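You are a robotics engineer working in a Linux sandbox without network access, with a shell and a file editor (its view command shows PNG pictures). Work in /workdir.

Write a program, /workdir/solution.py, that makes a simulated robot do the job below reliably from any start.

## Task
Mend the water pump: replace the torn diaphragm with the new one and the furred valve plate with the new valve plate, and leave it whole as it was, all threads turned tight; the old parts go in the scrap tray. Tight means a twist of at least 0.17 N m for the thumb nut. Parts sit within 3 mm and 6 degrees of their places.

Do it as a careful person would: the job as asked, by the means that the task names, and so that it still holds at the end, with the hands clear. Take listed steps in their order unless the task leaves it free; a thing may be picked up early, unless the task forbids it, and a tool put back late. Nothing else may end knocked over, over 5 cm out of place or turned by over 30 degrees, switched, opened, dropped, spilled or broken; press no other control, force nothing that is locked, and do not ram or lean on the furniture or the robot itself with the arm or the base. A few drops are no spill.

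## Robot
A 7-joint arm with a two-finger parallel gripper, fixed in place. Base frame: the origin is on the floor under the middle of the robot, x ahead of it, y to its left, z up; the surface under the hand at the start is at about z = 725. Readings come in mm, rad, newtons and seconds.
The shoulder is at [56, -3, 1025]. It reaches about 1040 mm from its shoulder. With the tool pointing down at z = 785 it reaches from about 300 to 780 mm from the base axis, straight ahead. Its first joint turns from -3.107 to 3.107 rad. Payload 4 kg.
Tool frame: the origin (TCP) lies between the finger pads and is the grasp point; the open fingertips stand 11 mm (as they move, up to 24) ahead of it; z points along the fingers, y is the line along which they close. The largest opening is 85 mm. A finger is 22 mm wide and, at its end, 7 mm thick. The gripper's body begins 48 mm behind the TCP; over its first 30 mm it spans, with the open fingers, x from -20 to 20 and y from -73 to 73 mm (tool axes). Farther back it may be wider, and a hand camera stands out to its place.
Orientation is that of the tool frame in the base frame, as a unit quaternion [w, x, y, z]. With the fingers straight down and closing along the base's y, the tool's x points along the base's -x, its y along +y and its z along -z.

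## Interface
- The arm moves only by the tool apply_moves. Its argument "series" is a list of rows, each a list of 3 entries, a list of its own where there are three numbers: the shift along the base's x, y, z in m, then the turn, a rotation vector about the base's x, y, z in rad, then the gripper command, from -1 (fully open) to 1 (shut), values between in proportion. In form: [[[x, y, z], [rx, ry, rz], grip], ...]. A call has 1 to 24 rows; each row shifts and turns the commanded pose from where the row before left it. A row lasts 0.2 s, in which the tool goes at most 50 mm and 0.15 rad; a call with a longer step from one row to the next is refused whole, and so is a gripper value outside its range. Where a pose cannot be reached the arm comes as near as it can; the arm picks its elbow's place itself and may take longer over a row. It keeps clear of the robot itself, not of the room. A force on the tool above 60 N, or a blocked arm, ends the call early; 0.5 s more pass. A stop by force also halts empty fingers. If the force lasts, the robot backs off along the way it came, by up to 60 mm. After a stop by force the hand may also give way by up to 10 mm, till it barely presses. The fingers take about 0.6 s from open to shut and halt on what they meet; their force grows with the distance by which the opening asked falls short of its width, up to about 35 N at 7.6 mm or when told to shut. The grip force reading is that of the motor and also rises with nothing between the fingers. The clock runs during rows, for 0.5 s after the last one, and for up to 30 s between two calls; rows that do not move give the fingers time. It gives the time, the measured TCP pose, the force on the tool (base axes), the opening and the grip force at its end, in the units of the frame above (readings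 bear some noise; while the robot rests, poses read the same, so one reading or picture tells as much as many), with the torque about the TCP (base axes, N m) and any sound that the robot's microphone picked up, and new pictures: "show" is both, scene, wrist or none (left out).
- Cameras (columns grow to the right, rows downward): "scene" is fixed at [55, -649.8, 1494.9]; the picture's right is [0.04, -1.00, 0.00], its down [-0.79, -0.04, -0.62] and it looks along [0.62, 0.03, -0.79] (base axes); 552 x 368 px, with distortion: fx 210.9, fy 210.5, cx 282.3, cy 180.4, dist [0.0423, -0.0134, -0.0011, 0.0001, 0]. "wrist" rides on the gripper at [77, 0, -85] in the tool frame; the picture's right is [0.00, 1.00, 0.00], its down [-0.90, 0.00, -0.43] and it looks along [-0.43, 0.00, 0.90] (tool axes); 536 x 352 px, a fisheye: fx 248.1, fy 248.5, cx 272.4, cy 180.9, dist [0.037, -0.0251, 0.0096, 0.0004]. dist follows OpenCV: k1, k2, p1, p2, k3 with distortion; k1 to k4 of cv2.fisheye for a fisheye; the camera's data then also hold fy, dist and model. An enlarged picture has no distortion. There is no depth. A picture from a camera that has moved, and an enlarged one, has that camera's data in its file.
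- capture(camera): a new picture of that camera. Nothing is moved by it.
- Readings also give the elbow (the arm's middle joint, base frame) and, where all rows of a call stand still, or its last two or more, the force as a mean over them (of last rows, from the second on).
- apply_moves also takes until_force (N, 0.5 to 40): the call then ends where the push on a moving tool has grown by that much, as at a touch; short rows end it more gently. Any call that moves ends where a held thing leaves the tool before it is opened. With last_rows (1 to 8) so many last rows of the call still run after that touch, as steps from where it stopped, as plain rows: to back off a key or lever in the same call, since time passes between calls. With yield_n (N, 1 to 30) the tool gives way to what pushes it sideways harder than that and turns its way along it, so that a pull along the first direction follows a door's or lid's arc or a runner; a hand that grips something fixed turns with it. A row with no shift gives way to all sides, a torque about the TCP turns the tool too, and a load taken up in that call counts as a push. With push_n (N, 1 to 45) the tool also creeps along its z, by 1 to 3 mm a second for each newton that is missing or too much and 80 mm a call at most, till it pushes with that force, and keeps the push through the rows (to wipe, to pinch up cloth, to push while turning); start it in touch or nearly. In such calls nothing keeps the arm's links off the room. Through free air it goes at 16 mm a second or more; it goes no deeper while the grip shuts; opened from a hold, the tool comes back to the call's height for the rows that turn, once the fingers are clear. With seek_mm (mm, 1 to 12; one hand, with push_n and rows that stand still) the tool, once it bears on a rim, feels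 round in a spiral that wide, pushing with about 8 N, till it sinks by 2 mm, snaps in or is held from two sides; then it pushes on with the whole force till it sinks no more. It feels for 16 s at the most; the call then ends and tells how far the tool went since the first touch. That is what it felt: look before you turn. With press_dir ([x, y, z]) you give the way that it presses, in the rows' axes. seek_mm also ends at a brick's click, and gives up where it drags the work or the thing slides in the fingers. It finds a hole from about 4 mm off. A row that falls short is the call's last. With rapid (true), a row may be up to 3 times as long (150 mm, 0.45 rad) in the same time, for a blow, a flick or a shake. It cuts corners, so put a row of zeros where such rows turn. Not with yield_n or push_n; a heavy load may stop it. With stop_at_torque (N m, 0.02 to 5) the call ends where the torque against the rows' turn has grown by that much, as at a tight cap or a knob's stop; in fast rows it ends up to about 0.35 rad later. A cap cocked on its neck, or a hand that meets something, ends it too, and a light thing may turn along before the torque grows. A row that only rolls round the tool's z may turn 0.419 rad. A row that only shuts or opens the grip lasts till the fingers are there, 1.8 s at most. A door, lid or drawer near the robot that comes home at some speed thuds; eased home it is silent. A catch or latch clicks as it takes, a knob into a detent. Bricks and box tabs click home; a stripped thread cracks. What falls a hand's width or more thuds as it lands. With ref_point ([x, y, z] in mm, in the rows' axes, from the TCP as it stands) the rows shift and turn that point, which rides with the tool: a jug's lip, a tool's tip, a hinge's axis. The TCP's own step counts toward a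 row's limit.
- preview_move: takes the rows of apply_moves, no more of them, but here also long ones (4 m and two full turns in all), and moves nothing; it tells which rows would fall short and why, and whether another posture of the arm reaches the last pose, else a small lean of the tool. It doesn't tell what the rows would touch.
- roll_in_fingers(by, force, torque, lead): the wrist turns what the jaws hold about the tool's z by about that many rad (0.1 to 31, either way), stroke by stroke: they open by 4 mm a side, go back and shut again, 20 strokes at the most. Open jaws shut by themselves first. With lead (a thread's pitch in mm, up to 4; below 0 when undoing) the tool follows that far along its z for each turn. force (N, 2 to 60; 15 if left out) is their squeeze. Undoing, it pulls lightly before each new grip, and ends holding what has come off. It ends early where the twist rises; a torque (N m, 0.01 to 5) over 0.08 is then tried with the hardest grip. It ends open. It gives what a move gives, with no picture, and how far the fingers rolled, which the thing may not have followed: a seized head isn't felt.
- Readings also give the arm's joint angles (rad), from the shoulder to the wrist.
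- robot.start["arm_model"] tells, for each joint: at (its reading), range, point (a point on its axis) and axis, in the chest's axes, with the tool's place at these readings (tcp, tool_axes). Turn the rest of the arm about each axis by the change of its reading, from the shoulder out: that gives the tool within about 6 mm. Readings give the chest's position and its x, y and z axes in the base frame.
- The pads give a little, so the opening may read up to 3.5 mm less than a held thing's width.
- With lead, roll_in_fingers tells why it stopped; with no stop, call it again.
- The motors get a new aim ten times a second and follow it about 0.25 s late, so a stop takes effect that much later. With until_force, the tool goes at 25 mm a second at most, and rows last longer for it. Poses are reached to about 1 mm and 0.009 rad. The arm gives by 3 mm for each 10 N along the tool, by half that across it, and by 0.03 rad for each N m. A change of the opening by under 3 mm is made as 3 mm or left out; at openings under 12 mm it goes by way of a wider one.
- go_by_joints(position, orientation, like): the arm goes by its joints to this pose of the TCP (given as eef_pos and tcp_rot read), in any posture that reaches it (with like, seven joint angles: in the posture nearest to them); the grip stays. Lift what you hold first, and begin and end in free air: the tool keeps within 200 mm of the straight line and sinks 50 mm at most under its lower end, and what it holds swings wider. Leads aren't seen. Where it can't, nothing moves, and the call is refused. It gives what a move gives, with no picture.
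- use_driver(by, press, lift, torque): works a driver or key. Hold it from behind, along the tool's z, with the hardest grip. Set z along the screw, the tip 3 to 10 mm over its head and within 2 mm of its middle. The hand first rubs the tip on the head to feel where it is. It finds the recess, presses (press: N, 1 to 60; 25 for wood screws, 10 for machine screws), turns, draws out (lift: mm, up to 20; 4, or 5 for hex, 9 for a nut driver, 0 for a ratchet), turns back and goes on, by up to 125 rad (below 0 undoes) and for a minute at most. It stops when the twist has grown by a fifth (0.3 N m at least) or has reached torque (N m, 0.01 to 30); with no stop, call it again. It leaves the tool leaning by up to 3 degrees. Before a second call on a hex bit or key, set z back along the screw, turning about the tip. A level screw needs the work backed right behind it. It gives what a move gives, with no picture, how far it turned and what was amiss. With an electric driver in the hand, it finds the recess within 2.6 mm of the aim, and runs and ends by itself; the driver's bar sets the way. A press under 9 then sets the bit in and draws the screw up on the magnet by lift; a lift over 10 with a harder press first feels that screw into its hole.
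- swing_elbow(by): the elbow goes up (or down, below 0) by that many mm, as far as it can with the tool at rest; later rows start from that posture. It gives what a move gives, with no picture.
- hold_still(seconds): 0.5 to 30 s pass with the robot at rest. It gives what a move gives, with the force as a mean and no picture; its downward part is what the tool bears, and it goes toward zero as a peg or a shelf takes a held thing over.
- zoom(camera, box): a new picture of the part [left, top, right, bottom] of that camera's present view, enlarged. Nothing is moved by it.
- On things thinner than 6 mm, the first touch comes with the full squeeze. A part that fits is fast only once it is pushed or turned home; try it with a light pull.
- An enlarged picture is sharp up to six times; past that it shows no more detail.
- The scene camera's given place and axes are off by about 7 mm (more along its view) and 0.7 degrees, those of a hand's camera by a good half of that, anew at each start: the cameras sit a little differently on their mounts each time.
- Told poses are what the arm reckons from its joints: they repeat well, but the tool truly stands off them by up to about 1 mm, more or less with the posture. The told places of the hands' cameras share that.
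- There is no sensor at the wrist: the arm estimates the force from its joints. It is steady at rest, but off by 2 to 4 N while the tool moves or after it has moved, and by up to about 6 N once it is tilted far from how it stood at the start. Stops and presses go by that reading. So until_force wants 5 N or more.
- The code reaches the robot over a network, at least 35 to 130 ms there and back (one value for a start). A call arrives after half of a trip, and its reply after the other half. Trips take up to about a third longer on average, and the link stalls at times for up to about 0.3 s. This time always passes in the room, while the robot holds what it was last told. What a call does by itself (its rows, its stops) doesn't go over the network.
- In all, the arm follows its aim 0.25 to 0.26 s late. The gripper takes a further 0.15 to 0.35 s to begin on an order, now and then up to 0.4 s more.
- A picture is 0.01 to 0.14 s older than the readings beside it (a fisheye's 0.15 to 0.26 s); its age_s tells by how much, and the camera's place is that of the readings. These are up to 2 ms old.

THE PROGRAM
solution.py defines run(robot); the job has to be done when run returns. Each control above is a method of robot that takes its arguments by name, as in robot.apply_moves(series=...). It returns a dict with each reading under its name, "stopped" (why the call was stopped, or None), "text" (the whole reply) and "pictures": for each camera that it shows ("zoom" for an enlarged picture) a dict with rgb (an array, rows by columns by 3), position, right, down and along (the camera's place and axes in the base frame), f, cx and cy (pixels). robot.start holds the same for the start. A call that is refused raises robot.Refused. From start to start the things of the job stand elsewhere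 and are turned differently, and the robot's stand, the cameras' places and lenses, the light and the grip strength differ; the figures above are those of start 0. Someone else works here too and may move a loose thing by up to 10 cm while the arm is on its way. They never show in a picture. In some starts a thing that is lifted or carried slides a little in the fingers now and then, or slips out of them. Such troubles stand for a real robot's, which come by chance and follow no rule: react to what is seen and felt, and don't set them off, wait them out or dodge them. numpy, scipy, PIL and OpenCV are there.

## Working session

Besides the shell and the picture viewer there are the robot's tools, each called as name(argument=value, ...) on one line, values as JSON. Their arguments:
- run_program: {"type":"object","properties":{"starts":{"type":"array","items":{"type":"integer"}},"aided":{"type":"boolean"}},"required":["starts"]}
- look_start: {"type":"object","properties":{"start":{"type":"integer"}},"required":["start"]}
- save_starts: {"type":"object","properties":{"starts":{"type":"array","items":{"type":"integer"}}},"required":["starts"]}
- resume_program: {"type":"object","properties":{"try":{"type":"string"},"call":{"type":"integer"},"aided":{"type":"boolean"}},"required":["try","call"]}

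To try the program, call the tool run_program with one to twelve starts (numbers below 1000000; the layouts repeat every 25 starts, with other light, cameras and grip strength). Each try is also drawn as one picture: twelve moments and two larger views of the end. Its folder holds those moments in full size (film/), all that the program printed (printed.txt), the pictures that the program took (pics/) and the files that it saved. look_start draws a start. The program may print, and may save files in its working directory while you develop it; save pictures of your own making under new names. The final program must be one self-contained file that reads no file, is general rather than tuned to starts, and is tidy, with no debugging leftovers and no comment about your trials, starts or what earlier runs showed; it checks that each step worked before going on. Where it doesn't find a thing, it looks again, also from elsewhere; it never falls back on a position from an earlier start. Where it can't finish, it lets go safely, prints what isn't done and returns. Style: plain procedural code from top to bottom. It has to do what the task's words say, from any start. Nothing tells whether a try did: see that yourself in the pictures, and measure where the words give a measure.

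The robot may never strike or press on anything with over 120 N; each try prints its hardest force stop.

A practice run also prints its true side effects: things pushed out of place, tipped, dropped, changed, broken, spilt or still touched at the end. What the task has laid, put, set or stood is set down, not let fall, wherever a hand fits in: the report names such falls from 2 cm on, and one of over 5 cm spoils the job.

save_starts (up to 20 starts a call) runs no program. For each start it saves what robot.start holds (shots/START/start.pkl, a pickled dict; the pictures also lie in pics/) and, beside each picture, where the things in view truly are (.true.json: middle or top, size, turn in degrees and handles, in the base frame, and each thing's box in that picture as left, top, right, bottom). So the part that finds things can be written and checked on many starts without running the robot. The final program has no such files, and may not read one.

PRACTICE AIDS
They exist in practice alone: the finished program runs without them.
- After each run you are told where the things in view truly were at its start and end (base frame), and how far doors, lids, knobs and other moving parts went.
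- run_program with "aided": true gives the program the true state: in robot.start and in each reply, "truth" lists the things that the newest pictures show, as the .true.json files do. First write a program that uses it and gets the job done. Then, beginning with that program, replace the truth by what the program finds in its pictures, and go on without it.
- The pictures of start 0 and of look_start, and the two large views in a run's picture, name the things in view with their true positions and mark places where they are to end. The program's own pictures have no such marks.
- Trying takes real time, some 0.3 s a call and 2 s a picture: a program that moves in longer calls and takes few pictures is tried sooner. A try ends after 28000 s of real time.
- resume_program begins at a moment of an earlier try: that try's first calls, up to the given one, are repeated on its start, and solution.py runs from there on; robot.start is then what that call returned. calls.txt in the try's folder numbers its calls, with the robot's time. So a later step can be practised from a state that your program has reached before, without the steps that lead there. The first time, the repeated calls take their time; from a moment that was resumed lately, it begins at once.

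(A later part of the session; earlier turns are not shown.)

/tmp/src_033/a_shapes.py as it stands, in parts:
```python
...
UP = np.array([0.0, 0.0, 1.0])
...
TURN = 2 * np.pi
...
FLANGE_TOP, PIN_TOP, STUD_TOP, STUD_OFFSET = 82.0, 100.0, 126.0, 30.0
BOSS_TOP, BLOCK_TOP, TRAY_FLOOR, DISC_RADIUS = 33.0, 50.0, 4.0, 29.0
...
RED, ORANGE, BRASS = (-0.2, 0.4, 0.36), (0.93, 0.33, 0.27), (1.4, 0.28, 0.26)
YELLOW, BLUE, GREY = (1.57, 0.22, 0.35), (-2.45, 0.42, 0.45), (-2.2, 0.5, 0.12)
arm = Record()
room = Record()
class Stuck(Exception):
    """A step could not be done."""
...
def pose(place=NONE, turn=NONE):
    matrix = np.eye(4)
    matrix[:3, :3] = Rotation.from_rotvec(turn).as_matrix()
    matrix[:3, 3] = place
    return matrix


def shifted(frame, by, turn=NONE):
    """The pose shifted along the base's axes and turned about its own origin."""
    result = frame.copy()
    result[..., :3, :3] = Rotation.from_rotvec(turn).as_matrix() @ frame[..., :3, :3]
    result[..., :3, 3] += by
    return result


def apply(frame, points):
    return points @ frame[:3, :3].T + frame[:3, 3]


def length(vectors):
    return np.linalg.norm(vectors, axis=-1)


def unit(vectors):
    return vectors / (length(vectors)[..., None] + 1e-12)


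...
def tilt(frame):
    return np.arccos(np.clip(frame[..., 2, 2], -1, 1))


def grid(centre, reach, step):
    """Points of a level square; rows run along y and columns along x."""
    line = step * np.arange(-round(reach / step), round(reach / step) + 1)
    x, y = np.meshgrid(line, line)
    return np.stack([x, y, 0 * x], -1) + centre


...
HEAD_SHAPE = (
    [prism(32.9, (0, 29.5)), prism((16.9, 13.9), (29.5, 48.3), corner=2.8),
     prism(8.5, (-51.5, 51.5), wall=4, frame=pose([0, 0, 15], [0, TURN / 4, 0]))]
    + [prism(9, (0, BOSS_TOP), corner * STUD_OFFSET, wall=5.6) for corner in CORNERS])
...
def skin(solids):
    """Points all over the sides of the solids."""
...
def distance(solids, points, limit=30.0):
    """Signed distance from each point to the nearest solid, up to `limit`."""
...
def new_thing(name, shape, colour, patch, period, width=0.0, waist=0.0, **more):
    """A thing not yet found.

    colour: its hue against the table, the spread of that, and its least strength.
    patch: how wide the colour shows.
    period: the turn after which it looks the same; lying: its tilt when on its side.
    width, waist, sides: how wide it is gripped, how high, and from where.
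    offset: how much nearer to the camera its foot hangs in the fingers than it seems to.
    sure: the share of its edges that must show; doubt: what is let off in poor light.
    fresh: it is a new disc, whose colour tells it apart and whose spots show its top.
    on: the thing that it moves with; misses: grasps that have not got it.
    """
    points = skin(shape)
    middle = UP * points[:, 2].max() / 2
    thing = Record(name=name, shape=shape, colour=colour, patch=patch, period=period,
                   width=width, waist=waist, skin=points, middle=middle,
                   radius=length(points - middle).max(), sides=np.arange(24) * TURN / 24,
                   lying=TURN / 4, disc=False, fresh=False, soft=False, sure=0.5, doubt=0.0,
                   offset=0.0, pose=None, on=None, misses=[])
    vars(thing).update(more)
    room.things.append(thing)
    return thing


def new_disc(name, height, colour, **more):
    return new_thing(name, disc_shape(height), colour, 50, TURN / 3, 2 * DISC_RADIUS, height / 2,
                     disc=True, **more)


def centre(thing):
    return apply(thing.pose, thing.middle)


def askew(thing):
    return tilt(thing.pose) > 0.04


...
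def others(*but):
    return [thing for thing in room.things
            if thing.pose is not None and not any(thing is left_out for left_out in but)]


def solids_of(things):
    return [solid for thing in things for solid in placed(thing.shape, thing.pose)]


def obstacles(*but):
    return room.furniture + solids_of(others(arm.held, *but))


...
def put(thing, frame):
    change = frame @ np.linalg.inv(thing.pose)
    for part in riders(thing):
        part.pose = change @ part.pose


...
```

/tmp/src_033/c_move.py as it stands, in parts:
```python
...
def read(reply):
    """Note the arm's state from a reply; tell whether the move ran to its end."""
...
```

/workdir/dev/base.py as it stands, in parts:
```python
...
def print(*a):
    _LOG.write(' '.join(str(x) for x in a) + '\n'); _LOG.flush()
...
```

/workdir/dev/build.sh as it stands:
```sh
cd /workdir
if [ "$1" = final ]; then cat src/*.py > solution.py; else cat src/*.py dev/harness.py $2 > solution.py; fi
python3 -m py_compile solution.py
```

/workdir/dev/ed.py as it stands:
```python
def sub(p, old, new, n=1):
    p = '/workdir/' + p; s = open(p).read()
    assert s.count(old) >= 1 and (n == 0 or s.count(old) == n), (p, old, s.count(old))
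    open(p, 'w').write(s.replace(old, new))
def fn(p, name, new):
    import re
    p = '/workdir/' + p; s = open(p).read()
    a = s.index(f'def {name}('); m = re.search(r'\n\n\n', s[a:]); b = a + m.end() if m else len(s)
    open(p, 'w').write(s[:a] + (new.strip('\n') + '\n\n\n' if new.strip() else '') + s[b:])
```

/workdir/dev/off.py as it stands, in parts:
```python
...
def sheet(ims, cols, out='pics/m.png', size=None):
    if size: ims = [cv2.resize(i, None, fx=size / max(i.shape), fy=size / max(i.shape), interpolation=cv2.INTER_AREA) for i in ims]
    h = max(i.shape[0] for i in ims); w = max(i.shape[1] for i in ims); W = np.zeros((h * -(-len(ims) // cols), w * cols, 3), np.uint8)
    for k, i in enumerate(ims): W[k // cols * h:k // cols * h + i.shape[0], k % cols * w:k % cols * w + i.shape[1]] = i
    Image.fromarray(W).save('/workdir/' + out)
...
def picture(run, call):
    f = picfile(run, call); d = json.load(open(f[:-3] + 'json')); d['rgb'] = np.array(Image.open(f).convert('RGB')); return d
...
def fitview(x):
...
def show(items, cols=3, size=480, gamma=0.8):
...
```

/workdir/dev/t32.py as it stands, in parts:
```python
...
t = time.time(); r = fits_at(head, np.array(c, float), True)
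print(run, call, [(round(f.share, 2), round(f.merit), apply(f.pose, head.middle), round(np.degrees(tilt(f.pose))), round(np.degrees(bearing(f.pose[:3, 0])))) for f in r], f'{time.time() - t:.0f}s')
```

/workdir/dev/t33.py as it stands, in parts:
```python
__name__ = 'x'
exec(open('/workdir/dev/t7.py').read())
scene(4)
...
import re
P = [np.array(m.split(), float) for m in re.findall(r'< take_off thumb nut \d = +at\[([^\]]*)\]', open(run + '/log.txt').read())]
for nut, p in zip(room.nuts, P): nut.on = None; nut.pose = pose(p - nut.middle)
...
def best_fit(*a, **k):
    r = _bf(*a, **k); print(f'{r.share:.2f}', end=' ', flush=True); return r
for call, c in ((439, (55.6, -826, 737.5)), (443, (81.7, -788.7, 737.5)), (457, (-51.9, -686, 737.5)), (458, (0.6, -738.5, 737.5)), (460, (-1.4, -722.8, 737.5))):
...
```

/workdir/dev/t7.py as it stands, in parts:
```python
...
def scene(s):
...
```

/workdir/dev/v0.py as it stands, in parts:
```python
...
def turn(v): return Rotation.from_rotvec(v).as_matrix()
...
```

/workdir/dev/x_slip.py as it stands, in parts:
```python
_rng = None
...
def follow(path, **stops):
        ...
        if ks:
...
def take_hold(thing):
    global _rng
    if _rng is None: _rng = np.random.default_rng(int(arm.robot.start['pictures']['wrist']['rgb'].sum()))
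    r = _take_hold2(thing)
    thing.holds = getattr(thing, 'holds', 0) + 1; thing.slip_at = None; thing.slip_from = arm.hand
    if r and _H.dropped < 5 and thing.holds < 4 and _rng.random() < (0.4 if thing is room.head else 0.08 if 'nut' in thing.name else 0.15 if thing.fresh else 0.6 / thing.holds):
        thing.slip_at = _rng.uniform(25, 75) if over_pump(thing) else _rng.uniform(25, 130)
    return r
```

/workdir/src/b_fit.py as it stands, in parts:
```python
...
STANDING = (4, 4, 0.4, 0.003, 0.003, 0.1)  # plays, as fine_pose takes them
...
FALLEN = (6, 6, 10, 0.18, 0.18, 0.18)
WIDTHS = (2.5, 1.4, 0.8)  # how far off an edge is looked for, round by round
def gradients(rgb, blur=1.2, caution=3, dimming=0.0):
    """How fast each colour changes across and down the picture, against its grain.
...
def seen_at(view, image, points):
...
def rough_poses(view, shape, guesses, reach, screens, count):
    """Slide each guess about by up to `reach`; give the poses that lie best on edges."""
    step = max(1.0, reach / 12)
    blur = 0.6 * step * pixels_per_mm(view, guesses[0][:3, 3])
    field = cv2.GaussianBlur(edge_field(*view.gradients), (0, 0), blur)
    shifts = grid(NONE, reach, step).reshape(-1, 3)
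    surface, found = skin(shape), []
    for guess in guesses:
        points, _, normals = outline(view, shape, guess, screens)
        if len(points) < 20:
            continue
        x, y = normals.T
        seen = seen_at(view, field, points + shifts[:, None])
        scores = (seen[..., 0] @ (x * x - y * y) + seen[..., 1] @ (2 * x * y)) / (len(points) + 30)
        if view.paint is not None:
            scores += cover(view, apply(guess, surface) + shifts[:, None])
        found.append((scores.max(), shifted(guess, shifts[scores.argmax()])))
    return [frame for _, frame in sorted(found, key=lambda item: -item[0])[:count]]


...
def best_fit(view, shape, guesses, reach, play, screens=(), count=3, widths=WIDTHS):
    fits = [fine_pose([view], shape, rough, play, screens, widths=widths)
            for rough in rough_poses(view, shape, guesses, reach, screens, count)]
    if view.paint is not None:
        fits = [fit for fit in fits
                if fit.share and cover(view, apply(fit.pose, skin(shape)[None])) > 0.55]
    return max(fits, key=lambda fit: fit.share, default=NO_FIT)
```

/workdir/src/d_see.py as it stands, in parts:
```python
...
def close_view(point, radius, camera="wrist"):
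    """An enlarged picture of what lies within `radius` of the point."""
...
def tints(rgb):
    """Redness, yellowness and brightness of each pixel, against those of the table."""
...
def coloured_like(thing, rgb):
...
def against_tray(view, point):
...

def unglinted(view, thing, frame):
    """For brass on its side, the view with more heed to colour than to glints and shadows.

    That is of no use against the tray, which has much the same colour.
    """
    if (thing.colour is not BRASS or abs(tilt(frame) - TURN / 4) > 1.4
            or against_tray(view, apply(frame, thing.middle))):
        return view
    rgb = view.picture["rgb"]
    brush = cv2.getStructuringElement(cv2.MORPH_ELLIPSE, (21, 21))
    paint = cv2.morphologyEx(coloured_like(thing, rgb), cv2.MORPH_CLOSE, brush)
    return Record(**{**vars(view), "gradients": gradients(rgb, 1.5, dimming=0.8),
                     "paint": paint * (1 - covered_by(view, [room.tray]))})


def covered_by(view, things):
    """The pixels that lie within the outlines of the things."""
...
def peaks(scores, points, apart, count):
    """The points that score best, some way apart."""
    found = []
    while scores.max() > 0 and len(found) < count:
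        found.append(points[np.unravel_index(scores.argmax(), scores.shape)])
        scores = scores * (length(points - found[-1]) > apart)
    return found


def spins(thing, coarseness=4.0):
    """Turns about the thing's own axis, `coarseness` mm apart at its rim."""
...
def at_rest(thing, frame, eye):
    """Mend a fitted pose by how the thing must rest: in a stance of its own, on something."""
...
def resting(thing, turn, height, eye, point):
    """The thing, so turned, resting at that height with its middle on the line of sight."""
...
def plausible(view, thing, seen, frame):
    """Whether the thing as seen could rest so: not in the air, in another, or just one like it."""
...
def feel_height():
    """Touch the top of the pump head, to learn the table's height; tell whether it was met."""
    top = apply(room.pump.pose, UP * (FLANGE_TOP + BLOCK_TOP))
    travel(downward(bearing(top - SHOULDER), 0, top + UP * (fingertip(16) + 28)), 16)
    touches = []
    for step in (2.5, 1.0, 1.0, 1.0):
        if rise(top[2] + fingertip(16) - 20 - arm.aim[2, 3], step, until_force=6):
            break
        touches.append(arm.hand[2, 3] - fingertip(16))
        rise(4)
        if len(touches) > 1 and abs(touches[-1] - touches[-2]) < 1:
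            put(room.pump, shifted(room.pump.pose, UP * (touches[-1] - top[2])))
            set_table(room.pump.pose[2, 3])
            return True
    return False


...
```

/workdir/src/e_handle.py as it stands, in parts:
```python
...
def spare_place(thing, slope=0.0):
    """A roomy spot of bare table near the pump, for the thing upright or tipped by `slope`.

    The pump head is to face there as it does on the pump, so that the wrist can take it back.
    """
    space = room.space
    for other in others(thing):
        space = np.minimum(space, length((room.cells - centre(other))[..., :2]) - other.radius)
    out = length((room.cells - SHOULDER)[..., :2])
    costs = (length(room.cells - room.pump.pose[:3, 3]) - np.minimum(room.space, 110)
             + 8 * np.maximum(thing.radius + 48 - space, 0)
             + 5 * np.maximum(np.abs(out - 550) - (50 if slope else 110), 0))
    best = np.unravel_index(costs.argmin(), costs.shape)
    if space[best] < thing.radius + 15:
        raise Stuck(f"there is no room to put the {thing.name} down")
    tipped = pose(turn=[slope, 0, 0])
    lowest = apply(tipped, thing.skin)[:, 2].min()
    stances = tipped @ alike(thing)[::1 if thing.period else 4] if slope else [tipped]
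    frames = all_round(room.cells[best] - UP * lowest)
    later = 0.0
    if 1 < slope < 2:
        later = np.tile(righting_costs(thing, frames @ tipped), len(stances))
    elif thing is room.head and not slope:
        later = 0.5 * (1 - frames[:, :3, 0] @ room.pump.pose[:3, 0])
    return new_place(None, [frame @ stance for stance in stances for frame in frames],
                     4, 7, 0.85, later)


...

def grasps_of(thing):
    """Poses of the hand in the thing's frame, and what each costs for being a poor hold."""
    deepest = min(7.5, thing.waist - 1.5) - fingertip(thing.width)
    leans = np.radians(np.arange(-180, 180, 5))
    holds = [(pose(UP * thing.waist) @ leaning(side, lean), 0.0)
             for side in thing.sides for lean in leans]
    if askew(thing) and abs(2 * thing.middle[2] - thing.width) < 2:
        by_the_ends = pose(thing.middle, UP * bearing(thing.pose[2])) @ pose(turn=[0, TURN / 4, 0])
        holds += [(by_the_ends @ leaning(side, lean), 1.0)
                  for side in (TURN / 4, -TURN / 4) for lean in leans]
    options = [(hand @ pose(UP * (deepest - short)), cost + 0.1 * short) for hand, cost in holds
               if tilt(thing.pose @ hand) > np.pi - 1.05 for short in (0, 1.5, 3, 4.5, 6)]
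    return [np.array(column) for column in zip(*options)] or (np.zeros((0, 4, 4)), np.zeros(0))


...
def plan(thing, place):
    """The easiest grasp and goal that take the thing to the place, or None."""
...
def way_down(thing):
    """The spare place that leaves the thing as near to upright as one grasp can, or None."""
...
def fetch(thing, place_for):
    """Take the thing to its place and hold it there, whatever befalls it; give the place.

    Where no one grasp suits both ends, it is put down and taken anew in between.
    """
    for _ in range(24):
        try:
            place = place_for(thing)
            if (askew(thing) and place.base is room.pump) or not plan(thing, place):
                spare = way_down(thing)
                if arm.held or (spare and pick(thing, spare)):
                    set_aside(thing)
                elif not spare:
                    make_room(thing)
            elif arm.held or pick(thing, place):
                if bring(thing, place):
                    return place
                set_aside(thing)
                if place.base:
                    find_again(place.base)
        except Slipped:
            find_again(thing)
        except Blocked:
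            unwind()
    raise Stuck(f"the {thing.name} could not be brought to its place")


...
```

View /workdir/pics/m.png

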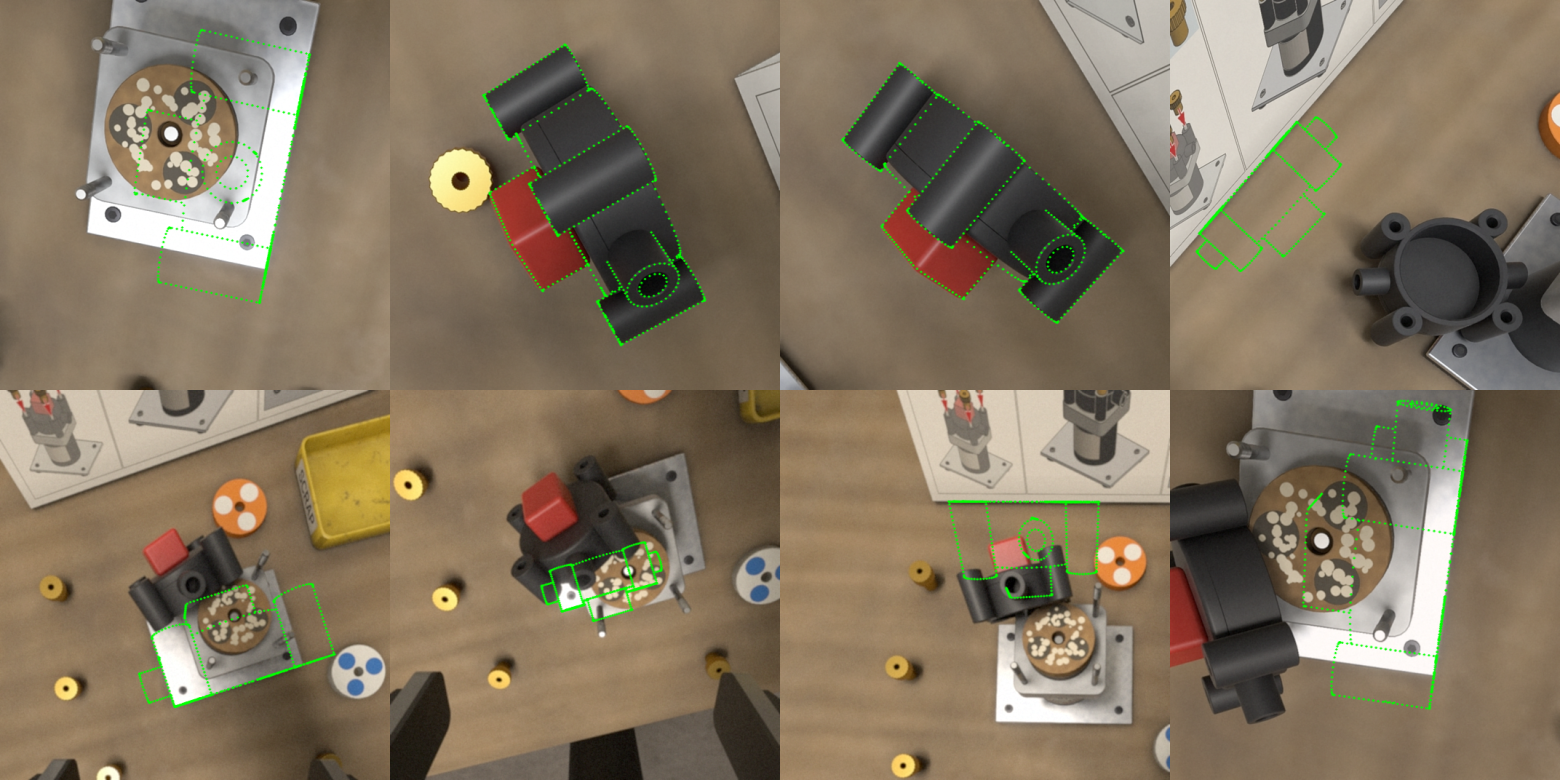

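```bash
cd /workdir && cp -r src /tmp/src_034 && python3 - <<'EOF'
exec(open('dev/ed.py').read())
fn('src/d_see.py', 'unglinted', '''def by_colour(view, thing, frame):
    """For a tipped nut or pump head, the view with heed to where its colour has to show.

    Brass glints, so its edges go by colour too; against the yellow tray that is of no use.
    """
    rgb, tipped = view.picture["rgb"], abs(tilt(frame) - TURN / 4) < 1.4
    view = Record(**vars(view))
    if tipped and thing is room.head:
        view.painted = grid(UP * (BLOCK_TOP - 4), 10, 2).reshape(-1, 3)
    elif tipped and thing.colour is BRASS and not against_tray(view, apply(frame, thing.middle)):
        view.painted, view.gradients = thing.skin, gradients(rgb, 1.5, dimming=0.8)
    else:
        return view
    brush = cv2.getStructuringElement(cv2.MORPH_ELLIPSE, (21, 21))
    view.paint = cv2.morphologyEx(coloured_like(thing, rgb), cv2.MORPH_CLOSE, brush)
    view.paint *= 1 - covered_by(view, [room.tray])
    return view
''')
for f in ('src/d_see.py', 'src/e_handle.py'):
    s = open(f).read().replace('unglinted(', 'by_colour('); open(f, 'w').write(s)
sub('src/b_fit.py', '    surface, found = skin(shape), []\n', '    found = []\n')
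sub('src/b_fit.py', 'apply(guess, surface)', 'apply(guess, view.painted)')
sub('src/b_fit.py', 'apply(fit.pose, skin(shape)[None])', 'apply(fit.pose, view.painted[None])')
fn('src/d_see.py', 'fits_at', '''def ledges(thing, ray):
    """Heights above the table's at which the thing may rest, seen along this ray."""
    if thing is room.head and length(ray - apply(room.pump.pose, UP * PIN_TOP)).min() < 100:
        return [room.table + FLANGE_TOP + up for up in (-22, 8, 38)]  # it may hang on a stud
    hit = [*ray[distance(obstacles(), ray) < 0], ray[-1] - thing.middle][0][2]
    return [hit - 5, hit + 20] if hit > room.table + 30 else []


def fits_at(thing, point, anyhow):
    """Fits of the thing along the line of sight to the point: upright, or lying anyhow."""
    view = close_view(point, (1.5 if anyhow else 1.1) * thing.radius + 25)
    eye = view.frame[:3, 3]
    ray = np.linspace(eye, point, 200)
    heights = [room.table] + (ledges(thing, ray) if anyhow else [])
    nearby = solids_of(other for other in others()
                       if length(ray - centre(other)).min() < other.radius + thing.radius)
    propped = np.arange(0.3, 1.3, 0.3)
    reach, count, widths, enough = min(24, 1.2 * thing.radius), 3, WIDTHS, thing.sure + 0.03
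    if thing is room.head:  # being large, it lies farther off the nearest guess
        reach, count, widths, enough = 36, 12, (6, 5, 4, *WIDTHS), thing.sure + 0.13
    fits = []
    for slopes in ([0], [np.pi], [thing.lying], propped, np.pi - propped)[:5 if anyhow else 1]:
        if len(slopes) > 1 and not nearby and any(fit.share > 0.6 for fit in fits):
            break
        turns = [pose(turn=UP * heading) @ pose(turn=[slope, 0, 0]) @ spin
                 for slope in slopes for spin in spins(thing, 14 if slope else 4)
                 for heading in np.arange(0, TURN, 0.22 / (np.sin(slope) + 0.02))]
        if thing is room.head:  # its edges look alike from below, but it is known by its red top
            turns = [turn for turn in turns if turn[:3, 2] @ unit(eye - point) > -0.3]
        for height in heights if turns else ():
            guesses = [resting(thing, turn, height, eye, point) for turn in turns]
            fit = best_fit(by_colour(view, thing, guesses[0]), thing.shape, guesses, reach,
                           FALLEN if anyhow else STANDING, nearby, count, widths)
            if fit.share > enough:
                seen, fit.pose = fit.pose, at_rest(thing, fit.pose, eye) if anyhow else fit.pose
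                fits += [fit] if plausible(view, thing, seen, fit.pose) else []
    return fits
''')
EOF
cat > dev/t34.py <<'EOF'
__name__ = 'x'
exec(open('/workdir/dev/t7.py').read())
import re
run, call = 'runs/' + sys.argv[1].split(':')[0], int(sys.argv[1].split(':')[1])
scene(4); room.furniture = room.furniture[:1]; log = open(run + '/log.txt').read()
vec = lambda s: np.array(s.split(), float)
put(room.pump, pose([*vec(re.search(r'calibrate = True at\[([^\]]*)\]', log).group(1))[:2], 725], UP * np.radians(-135)))
for nut in room.nuts: nut.on = None; nut.pose = None
head = room.head; head.on = None; head.pose = None
for n, h, z in (('d', 10, 82), ('p', 12, 92)): new_disc(n, h, GREY, pose=room.pump.pose @ pose(UP * z), on=room.pump)
c = vec(re.search(rf'#{call} +- fits_at pump head \[([^\]]*)\]', log).group(1))
x = [x for x in fits(run) if x.call == call][0]; v = fitview(x); close_view = lambda *a: v
room.tint = room.tint + np.nanmedian(tints(v.picture['rgb']).reshape(-1, 3), axis=0)
S = []; _bf = best_fit
def best_fit(*a, **k):
    r = _bf(*a, **k); S.append(f'{r.share:.2f}'[1:]); return r
t = time.time(); r = sorted(fits_at(head, c, True), key=lambda f: -f.merit)
print(sys.argv[1], ' '.join(S), [f'{f.share:.2f} {apply(f.pose, head.middle).round()} {np.degrees(tilt(f.pose)):.0f}' for f in r[:2]], 'true', [(t['centre'], t['tilt']) for t in x.truth if t['name'] == 'pump head'], f'{time.time() - t:.0f}s', flush=True)
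EOF
for s in 18 20 22; do grep "fits_at pump head" runs/034_start$s/log.txt | awk '{printf "%s ", $2}'; echo; done
```

```text
#227 #244 #251 #296 #311 #312 #313 #322 #323 #336 #337 #344 #354 #355 #367 #370 #373 #377 #380 #384 
#262 #283 #307 #320 #321 #328 #329 #339 #340 #341 #342 #353 #354 #355 #356 #357 #358 #359 
#222 #240 #241 #242 #243 #247 #248 #249 #250 #254 #255 #256 #257 #258 #259 #262 #263 #264 #265 #266 #269 #274 #281 
```

```bash
cd /workdir && (for c in 034_start18:227 034_start22:240 034_start22:241 034_start20:307 034_start18:251 034_start18:296 034_start18:311 034_start18:312 034_start18:336 034_start18:337 034_start22:247 034_start22:262 034_start20:320 033_start413:369; do echo $c; done) | OMP_NUM_THREADS=1 xargs -P 2 -I{} python3 dev/t34.py {} > /tmp/t34.txt 2>&1; cat /tmp/t34.txt
```

```text
Still running in the background as job /tmp/bash_jobs.1000/ae5c90f56d33 (pid 13389).
```

```bash
cd /workdir && cat /tmp/t34.txt
```

```text
034_start22:240 .34 .29 .27 .24 .28 .47 .25 .23 .37 .57 .34 .23 .19 .25 .34 .16 ['0.57 [ 352. -544.  826.] 65'] true [([352.0, -544.0, 827.0], 65)] 236s
034_start18:227 .43 .33 .29 .25 .00 .00 .00 .00 .00 .00 .00 .00 .00 .00 .00 .00 [] true [([526.0, -471.0, 772.0], 108)] 239s
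034_start20:307 .47 .33 .28 .26 .25 .26 .22 .21 .37 .50 .34 .24 .18 .22 .26 .26 [] true [([387.0, -577.0, 827.0], 64)] 227s
034_start22:241 .28 .26 .20 .20 .21 .33 .26 .24 .32 .56 .39 .23 .24 .54 .56 .58 ['0.56 [ 352. -544.  826.] 65'] true [([352.0, -544.0, 827.0], 65)] 248s
034_start18:251 .26 .34 .28 .67 ['0.67 [ 526. -472.  772.] 108'] true [([526.0, -471.0, 772.0], 108)] 66s
034_start18:296 .22 .59 .36 .27 ['0.59 [ 541. -495.  774.] 90'] true [([541.0, -495.0, 774.0], 90)] 59s
034_start18:311 .17 .49 .21 .26 [] true [([507.0, -534.0, 774.0], 90)] 58s
034_start18:312 .21 .54 .39 .31 ['0.54 [ 507. -534.  775.] 90'] true [([507.0, -534.0, 774.0], 90)] 59s
034_start18:336 .18 .33 .20 .26 [] true [([479.0, -572.0, 774.0], 90)] 56s
034_start18:337 .19 .55 .15 .31 ['0.55 [ 479. -573.  774.] 90'] true [([479.0, -572.0, 774.0], 90)] 63s
034_start22:262 .31 .27 .24 .24 .26 .24 .20 .21 .26 .54 .19 .18 .28 .25 .28 .22 ['0.54 [ 351. -543.  825.] 65'] true [([352.0, -544.0, 827.0], 65)] 229s
034_start22:247 .21 .22 .23 .22 .23 .22 .25 .19 .48 .60 .23 .23 .28 .18 .32 .08 ['0.60 [ 352. -544.  826.] 65'] true [([352.0, -544.0, 827.0], 65)] 252s
034_start20:320 .39 .34 .29 .25 .00 .00 .00 .20 .00 .00 .00 .21 .00 .00 .00 .00 [] true [([387.0, -577.0, 827.0], 64)] 236s
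033_start413:369 .26 .26 .35 .75 .36 .25 .25 .29 .29 .25 .75 .75 .35 .29 .24 .27 ['0.75 [ 265. -497.  863.] 21', '0.75 [ 265. -497.  863.] 21'] true [([266.0, -498.0, 864.0], 21)] 244s
```

```bash
cd /workdir && python3 - <<'EOF'
exec(open('dev/ed.py').read())
sub('src/d_see.py', 'thing.sure + 0.13', 'thing.sure + 0.1')
sub('src/e_handle.py', '''def grasps_of(thing):
''', '''def choose_faces(head):
    """Have the head's top gripped lengthwise, but crosswise where it lies on a hose end."""
    if abs(head.pose[2, 0]) > max(0.5, abs(head.pose[2, 1])):
        vars(head).update(width=28, sides=(0, np.pi), rolled=1.09)
    else:
        vars(head).update(width=34, sides=(TURN / 4, -TURN / 4), rolled=0.0)


def grasps_of(thing):
''')
sub('src/e_handle.py', '''    tipped = pose(turn=[slope, 0, 0])
''', '''    tipped = pose(turn=[slope, 0, 0]) @ pose(turn=UP * (thing.rolled if slope > 1 else 0))
''')
sub('src/e_handle.py', '''        try:
            place = place_for(thing)
''', '''        if thing is room.head and not arm.held:
            choose_faces(thing)
        try:
            place = place_for(thing)
''')
sub('src/a_shapes.py', '''    period: the turn after which it looks the same; lying: its tilt when on its side.
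''', '''    period: the turn after which it looks the same.
    lying, rolled: its tilt when on its side, and how it is then turned about its own axis.
''')
sub('src/a_shapes.py', '''                   offset=0.0, pose=None''', '''                   rolled=0.0, offset=0.0, pose=None''')
EOF
cat > dev/t35.py <<'EOF'
__name__ = 'x'
exec(open('/workdir/dev/t7.py').read())
s = int(sys.argv[1]); scene(s); rng = np.random.default_rng(s)
for nut in room.nuts:
    nut.on = None; nut.pose = spare_place(nut).frames[0]
head = room.head; head.on = None; spot = spare_place(head).frames[0][:3, 3]
for name, spin, slope in (('bosses', 0, 1.57), ('hose', 1.09, 1.57), ('hose108', -1.09, 1.88)):
    res = []
    for a in np.arange(0, TURN, TURN / 8):
        t = pose(turn=UP * a) @ pose(turn=[slope, 0, 0]) @ pose(turn=UP * spin)
        head.pose = shifted(t, spot - UP * apply(t, head.skin)[:, 2].min()); seq = []
        while len(seq) < 4 and askew(head):
            choose_faces(head)
            try: head.pose = plan(head, way_down(head)).goal
            except Stuck: seq.append('X'); break
            d = np.degrees(tilt(head.pose)); seq.append(f'{d:.0f}')
            if d < 12: break
            if abs(d - 90) > 1: seq.append('?'); break
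        res.append('>'.join(seq))
    print(s, name, res, flush=True)
EOF
(echo 4; echo 0; echo 7; echo 2) | OMP_NUM_THREADS=1 timeout 570 xargs -P 2 -I{} python3 dev/t35.py {}
```

```text
4 bosses ['9', '9', '9', '0', '0', '90>0', '90>0', '0']
0 bosses ['90>0', 'X', 'X', '90>0', '0', '90>0', '90>0', '0']
4 hose ['90>0', '90>0', '0', '0', 'X', '90>0', '0', '0']
0 hose ['X', 'X', '90>0', '0', 'X', '90>0', '0', '0']
4 hose108 ['90>0', '90>0', 'X', '90>0', '90>0', 'X', 'X', '90>0']
0 hose108 ['90>0', 'X', 'X', 'X', '90>0', '90>0', 'X', 'X']
7 bosses ['0', '90>0', '90>0', '0', '0', '90>0', '90>0', '0']
2 bosses ['90>0', 'X', '90>0', '9', '0', '90>0', '9', '0']
7 hose ['90>0', '90>0', '90>0', '0', '0', 'X', '90>0', '0']
2 hose ['X', 'X', '90>0', '0', 'X', '90>0', '0', 'X']
7 hose108 ['90>0', '90>0', 'X', 'X', '90>0', '90>0', 'X', 'X']
2 hose108 ['90>0', 'X', 'X', 'X', '90>0', '90>0', 'X', '90>0']
```

```bash
cd /workdir && python3 - <<'EOF'
s = open('dev/x_slip.py').read()
s = s[:s.index("    if r and _H.dropped < 5")] + '''    if r and thing is room.head and thing.holds == 1:
        thing.slip_at = _rng.uniform(62, 80)
    return r
def scrap(disc, height):
    raise Stuck('TEST OVER')
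'''
open('dev/x_head.py', 'w').write(s)
EOF
awk 'length > 100' src/*.py; sh dev/build.sh dev dev/x_head.py
```

```text
(no output)
```

run_program(starts=[18,22,20,15,17,19], aided=true)

```text
start 18: the program ran to its end; ended at 757 s after 305 calls; force stops 0; side effects: none; picture: runs/035_start18/film.png
truly, at the start (base frame, mm): new diaphragm middle [277.0, -641.0, 730.0], turned 13.0 degrees; new valve plate middle [134.0, -501.0, 731.0], turned 11.0 degrees; pump head middle [329.0, -499.0, 832.0], turned -135.0 degrees; thumb nut middle [329.0, -456.0, 852.0], turned -135.0 degrees; thumb nut middle [371.0, -499.0, 852.0], turned -135.0 degrees; thumb nut middle [286.0, -499.0, 852.0], turned -135.0 degrees; thumb nut middle [329.0, -541.0, 852.0], turned -135.0 degrees; scrap top [117.0, -711.0, 729.0], turned -135.0 degrees; pump motor middle [329.0, -499.0, 788.0], turned -135.0 degrees; scrap tray middle [117.0, -711.0, 739.0], turned -135.0 degrees
truly, at the end (base frame, mm): new diaphragm middle [277.0, -641.0, 730.0], turned 13.0 degrees; new valve plate middle [134.0, -501.0, 731.0], turned 11.0 degrees; pump head middle [484.0, -254.0, 750.0], turned -135.0 degrees; thumb nut middle [456.0, -373.0, 737.0], turned 28.0 degrees; thumb nut middle [525.0, -458.0, 737.0], turned -10.0 degrees; thumb nut middle [538.0, -375.0, 737.0], turned 58.0 degrees; thumb nut middle [373.0, -308.0, 737.0], turned -113.0 degrees; torn diaphragm middle [329.0, -498.0, 812.0], turned -135.0 degrees; furred valve plate middle [329.0, -498.0, 823.0], turned -135.0 degrees; scrap top [117.0, -711.0, 729.0], turned -135.0 degrees; red pipe middle [639.0, -112.0, 763.0], turned -135.0 degrees; red pipe middle [677.0, -151.0, 763.0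], turned -135.0 degrees; pressure gauge middle [721.0, -194.0, 753.0], turned -135.0 degrees; blue pipe middle [685.0, -66.0, 763.0], turned -135.0 degrees; parts board middle [700.0, -127.0, 735.0], turned -135.0 degrees; blue pipe middle [723.0, -104.0, 763.0], turned -135.0 degrees
Stopped: TEST OVER. Not done: lay the old valve plate and diaphragm in the scrap tray; fit the new diaphragm and valve plate; put the pump head back; put the thumb nuts back and turn them tight; see that the old parts still lie in the scrap tray and that the pump is whole.

start 22: the program ran to its end; ended at 813 s after 233 calls; force stops 0; side effects: none; picture: runs/035_start22/film.png
truly, at the start (base frame, mm): new diaphragm middle [342.0, -667.0, 730.0], turned 172.0 degrees; new valve plate middle [145.0, -568.0, 731.0], turned 137.0 degrees; pump head middle [293.0, -534.0, 832.0], turned -135.0 degrees; thumb nut middle [293.0, -491.0, 852.0], turned -135.0 degrees; thumb nut middle [336.0, -534.0, 852.0], turned -135.0 degrees; thumb nut middle [251.0, -534.0, 852.0], turned -135.0 degrees; thumb nut middle [293.0, -576.0, 852.0], turned -135.0 degrees; scrap top [214.0, -763.0, 729.0], turned 131.0 degrees; pump motor middle [293.0, -534.0, 788.0], turned -135.0 degrees
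truly, at the end (base frame, mm): 
Stopped: the pump head is nowhere to be seen. Not done: take off the thumb nuts and the pump head; lay the old valve plate and diaphragm in the scrap tray; fit the new diaphragm and valve plate; put the pump head back; put the thumb nuts back and turn them tight; see that the old parts still lie in the scrap tray and that the pump is whole.

start 20: the program ran to its end; ended at 805 s after 311 calls; force stops 0; side effects: none; picture: runs/035_start20/film.png
truly, at the start (base frame, mm): new diaphragm middle [213.0, -703.0, 730.0], turned 163.0 degrees; new valve plate middle [78.0, -586.0, 731.0], turned -41.0 degrees; pump head middle [329.0, -569.0, 832.0], turned -135.0 degrees; thumb nut middle [329.0, -527.0, 852.0], turned -135.0 degrees; thumb nut middle [371.0, -569.0, 852.0], turned -135.0 degrees; thumb nut middle [286.0, -569.0, 852.0], turned -135.0 degrees; thumb nut middle [329.0, -612.0, 852.0], turned -135.0 degrees; scrap top [117.0, -781.0, 729.0], turned -135.0 degrees; pump motor middle [329.0, -569.0, 788.0], turned -135.0 degrees
truly, at the end (base frame, mm): new diaphragm middle [213.0, -703.0, 730.0], turned 163.0 degrees; new valve plate middle [78.0, -586.0, 731.0], turned -41.0 degrees; pump head middle [577.0, -404.0, 750.0], turned 45.0 degrees; thumb nut middle [464.0, -451.0, 737.0], turned 146.0 degrees; thumb nut middle [411.0, -386.0, 737.0], turned 11.0 degrees; thumb nut middle [161.0, -510.0, 737.0], turned -29.0 degrees; thumb nut middle [297.0, -394.0, 737.0], turned 14.0 degrees; torn diaphragm middle [329.0, -569.0, 812.0], turned -133.0 degrees; furred valve plate middle [329.0, -569.0, 823.0], turned -133.0 degrees; scrap top [117.0, -781.0, 729.0], turned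 -135.0 degrees; pressure gauge middle [721.0, -265.0, 753.0], turned -135.0 degrees; red pipe middle [677.0, -221.0, 763.0], turned -135.0 degrees; red pipe middle [639.0, -183.0, 763.0], turned -135.0 degrees; blue pipe middle [723.0, -175.0, 763.0], turned -135.0 degrees; parts board middle [700.0, -198.0, 735.0], turned -135.0 degrees; end stop middle [763.0, -214.0, 750.0], turned -135.0 degrees
Stopped: TEST OVER. Not done: lay the old valve plate and diaphragm in the scrap tray; fit the new diaphragm and valve plate; put the pump head back; put the thumb nuts back and turn them tight; see that the old parts still lie in the scrap tray and that the pump is whole.

start 15: the program ran to its end; ended at 903 s after 302 calls; force stops 0; side effects: none; picture: runs/035_start15/film.png
truly, at the start (base frame, mm): new diaphragm middle [200.0, -533.0, 730.0], turned -106.0 degrees; new valve plate middle [427.0, -494.0, 731.0], turned -21.0 degrees; pump head middle [329.0, -428.0, 832.0], turned -135.0 degrees; thumb nut middle [329.0, -385.0, 852.0], turned -135.0 degrees; thumb nut middle [371.0, -428.0, 852.0], turned -135.0 degrees; thumb nut middle [286.0, -428.0, 852.0], turned -135.0 degrees; thumb nut middle [329.0, -470.0, 852.0], turned -135.0 degrees; scrap top [117.0, -640.0, 729.0], turned -135.0 degrees; pump motor middle [329.0, -428.0, 788.0], turned -135.0 degrees; scrap tray middle [117.0, -640.0, 739.0], turned -135.0 degrees
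truly, at the end (base frame, mm): new diaphragm middle [200.0, -533.0, 730.0], turned -106.0 degrees; new valve plate middle [427.0, -494.0, 731.0], turned -21.0 degrees; pump head middle [328.0, -208.0, 750.0], turned -107.0 degrees; thumb nut middle [474.0, -279.0, 737.0], turned 22.0 degrees; thumb nut middle [526.0, -387.0, 737.0], turned 143.0 degrees; thumb nut middle [152.0, -432.0, 737.0], turned -31.0 degrees; thumb nut middle [324.0, -605.0, 737.0], turned 4.0 degrees; torn diaphragm middle [328.0, -428.0, 812.0], turned -135.0 degrees; furred valve plate middle [328.0, -428.0, 823.0], turned -135.0 degrees; scrap top [117.0, -640.0, 729.0], turned -135.0 degrees; pump motor middle [328.0, -428.0, 788.0], turned -135.0 degrees; scrap tray middle [117.0, -640.0, 739.0], turned -135.0 degrees
Stopped: the pump head is nowhere to be seen. Not done: take off the thumb nuts and the pump head; lay the old valve plate and diaphragm in the scrap tray; fit the new diaphragm and valve plate; put the pump head back; put the thumb nuts back and turn them tight; see that the old parts still lie in the scrap tray and that the pump is whole.

start 17: the program ran to its end; ended at 671 s after 236 calls; force stops 0; side effects: none; picture: runs/035_start17/film.png
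truly, at the start (base frame, mm): new diaphragm middle [382.0, -343.0, 730.0], turned -148.0 degrees; new valve plate middle [386.0, -634.0, 731.0], turned 9.0 degrees; pump head middle [435.0, -463.0, 832.0], turned -135.0 degrees; thumb nut middle [435.0, -421.0, 852.0], turned -135.0 degrees; thumb nut middle [477.0, -463.0, 852.0], turned -135.0 degrees; thumb nut middle [392.0, -463.0, 852.0], turned -135.0 degrees; thumb nut middle [435.0, -506.0, 852.0], turned -135.0 degrees; scrap top [222.0, -584.0, 729.0], turned -31.0 degrees
truly, at the end (base frame, mm): new diaphragm middle [382.0, -343.0, 730.0], turned -148.0 degrees; new valve plate middle [386.0, -634.0, 731.0], turned 9.0 degrees; pump head middle [620.0, -230.0, 750.0], turned -135.0 degrees; thumb nut middle [559.0, -337.0, 737.0], turned 43.0 degrees; thumb nut middle [504.0, -273.0, 737.0], turned 0.0 degrees; thumb nut middle [424.0, -249.0, 737.0], turned -8.0 degrees; thumb nut middle [267.0, -404.0, 737.0], turned -41.0 degrees; furred valve plate middle [435.0, -463.0, 823.0], turned -135.0 degrees; scrap top [222.0, -584.0, 729.0], turned -31.0 degrees; red pipe middle [745.0, -77.0, 763.0], turned -135.0 degrees; red pipe middle [783.0, -115.0, 763.0], turned -135.0 degrees; pressure gauge middle [827.0, -159.0, 753.0], turned -135.0 degrees; pump motor middle [435.0, -463.0, 788.0], turned -135.0 degrees; parts board middle [806.0, -92.0, 735.0], turned -135.0 degrees; blue pipe middle [791.0, -30.0, 763.0], turned -135.0 degrees; blue pipe middle [829.0, -69.0, 763.0], turned -135.0 degrees
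Stopped: TEST OVER. Not done: lay the old valve plate and diaphragm in the scrap tray; fit the new diaphragm and valve plate; put the pump head back; put the thumb nuts back and turn them tight; see that the old parts still lie in the scrap tray and that the pump is whole.

start 19: the program ran to its end; ended at 649 s after 250 calls; force stops 0; side effects: none; picture: runs/035_start19/film.png
truly, at the start (base frame, mm): new diaphragm middle [284.0, -244.0, 730.0], turned -33.0 degrees; new valve plate middle [315.0, -648.0, 731.0], turned -16.0 degrees; pump head middle [400.0, -357.0, 832.0], turned -135.0 degrees; thumb nut middle [400.0, -315.0, 852.0], turned -135.0 degrees; thumb nut middle [442.0, -357.0, 852.0], turned -135.0 degrees; thumb nut middle [357.0, -357.0, 852.0], turned -135.0 degrees; thumb nut middle [400.0, -400.0, 852.0], turned -135.0 degrees; scrap top [201.0, -444.0, 729.0], turned -80.0 degrees; scrap tray middle [201.0, -444.0, 739.0], turned -80.0 degrees; pump motor middle [400.0, -357.0, 788.0], turned -135.0 degrees
truly, at the end (base frame, mm): new diaphragm middle [284.0, -244.0, 730.0], turned -33.0 degrees; new valve plate middle [315.0, -648.0, 731.0], turned -16.0 degrees; pump head middle [485.0, -121.0, 750.0], turned -119.0 degrees; thumb nut middle [526.0, -235.0, 737.0], turned -31.0 degrees; thumb nut middle [408.0, -534.0, 737.0], turned -20.0 degrees; thumb nut middle [596.0, -314.0, 737.0], turned -37.0 degrees; thumb nut middle [572.0, -395.0, 737.0], turned 4.0 degrees; torn diaphragm middle [398.0, -358.0, 812.0], turned -135.0 degrees; furred valve plate middle [399.0, -358.0, 823.0], turned -134.0 degrees; scrap top [201.0, -444.0, 729.0], turned -80.0 degrees; pump motor middle [399.0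, -357.0, 788.0], turned -135.0 degrees; red pipe middle [709.0, 29.0, 763.0], turned -135.0 degrees; red pipe middle [747.0, -9.0, 763.0], turned -135.0 degrees; pressure gauge middle [791.0, -53.0, 753.0], turned -135.0 degrees
Stopped: TEST OVER. Not done: lay the old valve plate and diaphragm in the scrap tray; fit the new diaphragm and valve plate; put the pump head back; put the thumb nuts back and turn them tight; see that the old parts still lie in the scrap tray and that the pump is whole.
```

```bash
cd /workdir && for s in 18 22 20 15 17 19; do echo "== $s"; sed -n '/!DROP pump head/,$p' runs/035_start$s/log.txt | grep -E 'DROP|< find |take_hold|< release|> nudge|!FORCE|!STOP' | sed -E 's/^ *[0-9]+ (#[0-9]+) +/\1 /; s/pump head//; s/\[[^]]*\] True = //; s/ hand\[[^]]*\]//; s/j7=[^ ]*//; s/q0.*//; s/  +/ /g' | cut -c1-130; done; python3 - <<'EOF'
exec(open('/workdir/dev/off.py').read())
ims = []
for s in (22, 15):
    fs = sorted(glob.glob(f'/workdir/runs/035_start{s}/pics/*_wrist.png'))
    ims += [np.array(Image.open(f).convert('RGB')) for f in (fs[-6 if s == 15 else -5], fs[-1])]
sheet(ims, 2)
EOF
```

```text
== 18
#272 !DROP at[ 363.4 -443.6 890. ] tilt0 err[-167.6 -200.6 140. ] dyaw-32.2 truetilt0
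#279 < find at[ 531.2 -243.1 749.1] tilt0 err[ 0.2 -0.1 -0.9] dyaw-0.4 truetilt0 680s
#290 - take_hold = True at[ 531.3 -243.1 748.9] tilt0 err[ 0.3 -0.1 -1.1] dyaw-0.3 truetilt0 lean0 w=34.1 
#304 < release = at[ 483.5 -254.1 748.8] tilt0 err[-0.5 -0.1 -1.2] dyaw-0.4 truetilt0 
== 22
#209 !DROP at[ 235.2 -560.5 890. ] tilt0
#232 < find RAISED Stuck('the is nowhere to be seen') lean29 w=85.0
== 20
#284 !DROP at[ 383.1 -532. 890.9] tilt0 err[-259.9 -39. 140.9] dyaw-54.4 truetilt0
#291 < find at[ 643.4 -492.6 749.4] tilt0 err[ 0.4 0.4 -0.6] dyaw0.6 truetilt0 689s
#299 - take_hold = True at[ 643.7 -492.8 749.6] tilt0 err[ 0.7 0.2 -0.4] dyaw-0.4 truetilt0 lean15 w=34.0 
#310 < release = at[ 576.6 -403.9 749.4] tilt0 err[-0.4 0.1 -0.6] dyaw-0.0 truetilt0 
== 15
#279 !DROP at[ 357.4 -371.5 891.1] tilt0 err[ 29.4 -163.5 141.1] dyaw-27.4 truetilt180
#301 < find RAISED Stuck('the is nowhere to be seen') lean28 w=85.2
== 17
#206 !DROP at[ 456.3 -437.5 892. ] tilt0 err[ 32.3 -31.5 65. ] dyaw-36.8 truetilt63
#213 < find at[ 425.4 -406.8 826.2] tilt64 err[ 1.4 -0.8 -0.8] dyaw-0.7 truetilt63 629s
#224 - take_hold = True at[ 425.3 -406.5 826.8] tilt64 err[ 1.3 -0.5 -0.2] dyaw-0.5 truetilt63 lean24 w=28.0 
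#235 < release = at[ 620. -230.2 749.3] tilt0 err[ 0. -0.2 -0.7] dyaw0.1 truetilt0 
== 19
#223 !DROP at[ 420. -297.2 891.1] tilt0 err[27. 0.8 64.1] dyaw-68.8 truetilt63
#230 < find at[ 393.4 -298.5 826.3] tilt63 err[ 0.4 -0.5 -0.7] dyaw-0.3 truetilt63 605s
#237 - take_hold = True at[ 393.7 -297.9 826.1] tilt63 err[ 0.7 0.1 -0.9] dyaw0.6 truetilt63 lean24 w=28.1 
#249 < release = at[ 484.7 -120.5 748.9] tilt0 err[-0.3 0.5 -1.1] dyaw-0.6 truetilt0 
```

View /workdir/pics/m.png

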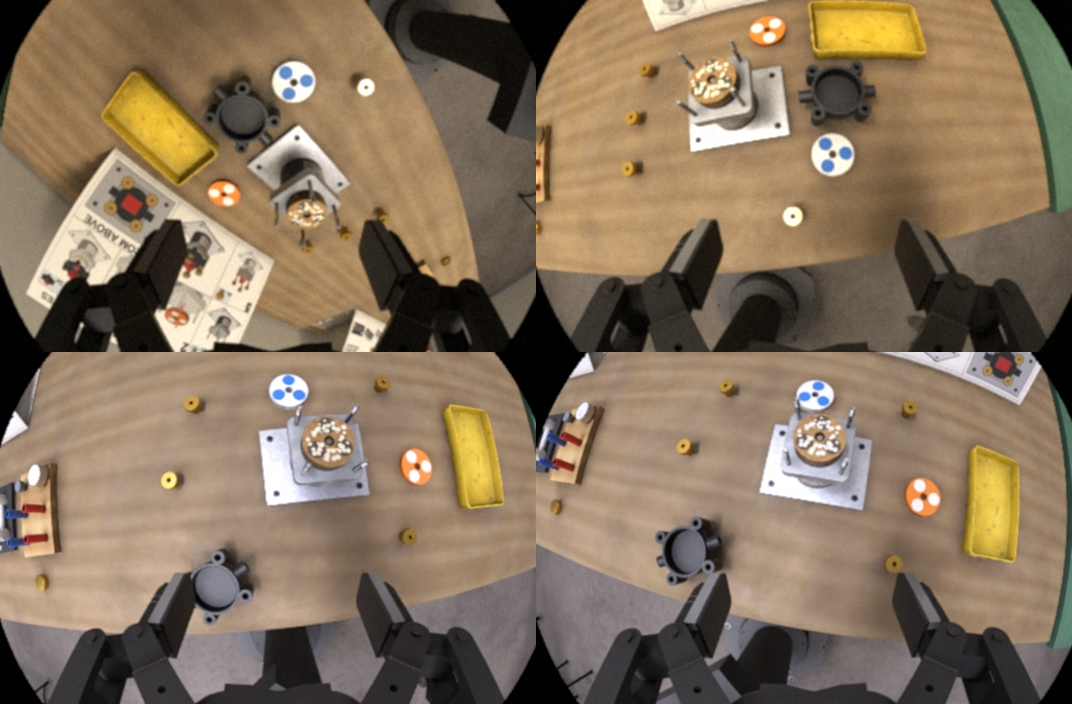

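```bash
cd /workdir && cp -r src /tmp/src_035 && cat > dev/t36.py <<'EOF'
exec(open('/workdir/dev/off.py').read())
import re
R = []
th = Record(colour=RED)
for run in sorted(glob.glob('runs/02[0267]_*') + glob.glob('runs/03[345]_*')):
    calls = [int(c) for c in re.findall(r'refresh pump head.*True.*tilt0 .*@(\d+)', open(run + '/log.txt').read())]
    if not calls: continue
    w = [int(l.split()[0]) for l in open(f'{run}/calls.txt') if l.split()[-1] == 'capture'][3]
    room.tint = np.zeros(3); t = tints(picture(run, w)['rgb'][60:200, 170:370]); room.tint = np.nanmedian(t.reshape(-1, 3), axis=0)
    for x in fits(run):
        if x.call in calls and x.fit.share > 0.5 and len(x.shape) == len(HEAD_SHAPE):
            v = fitview(x); top = seen_at(v, v.picture['rgb'], apply(x.fit.pose, grid(UP * 46, 10, 2)))
            R.append((round(float(coloured_like(th, top).mean()), 2), run[5:], x.call, top.mean((0, 1)).round().tolist()))
R.sort(); print(len(R), R[:8])
EOF
python3 dev/t36.py
```

```text
451 [(1.0, '020_start100', 235, [141.0, 60.0, 54.0]), (1.0, '020_start100', 248, [117.0, 48.0, 43.0]), (1.0, '020_start100', 248, [118.0, 49.0, 43.0]), (1.0, '020_start100', 335, [120.0, 49.0, 44.0]), (1.0, '020_start100', 352, [138.0, 59.0, 54.0]), (1.0, '020_start100', 352, [139.0, 60.0, 54.0]), (1.0, '020_start109', 211, [157.0, 72.0, 68.0]), (1.0, '020_start109', 229, [139.0, 62.0, 59.0])]
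```

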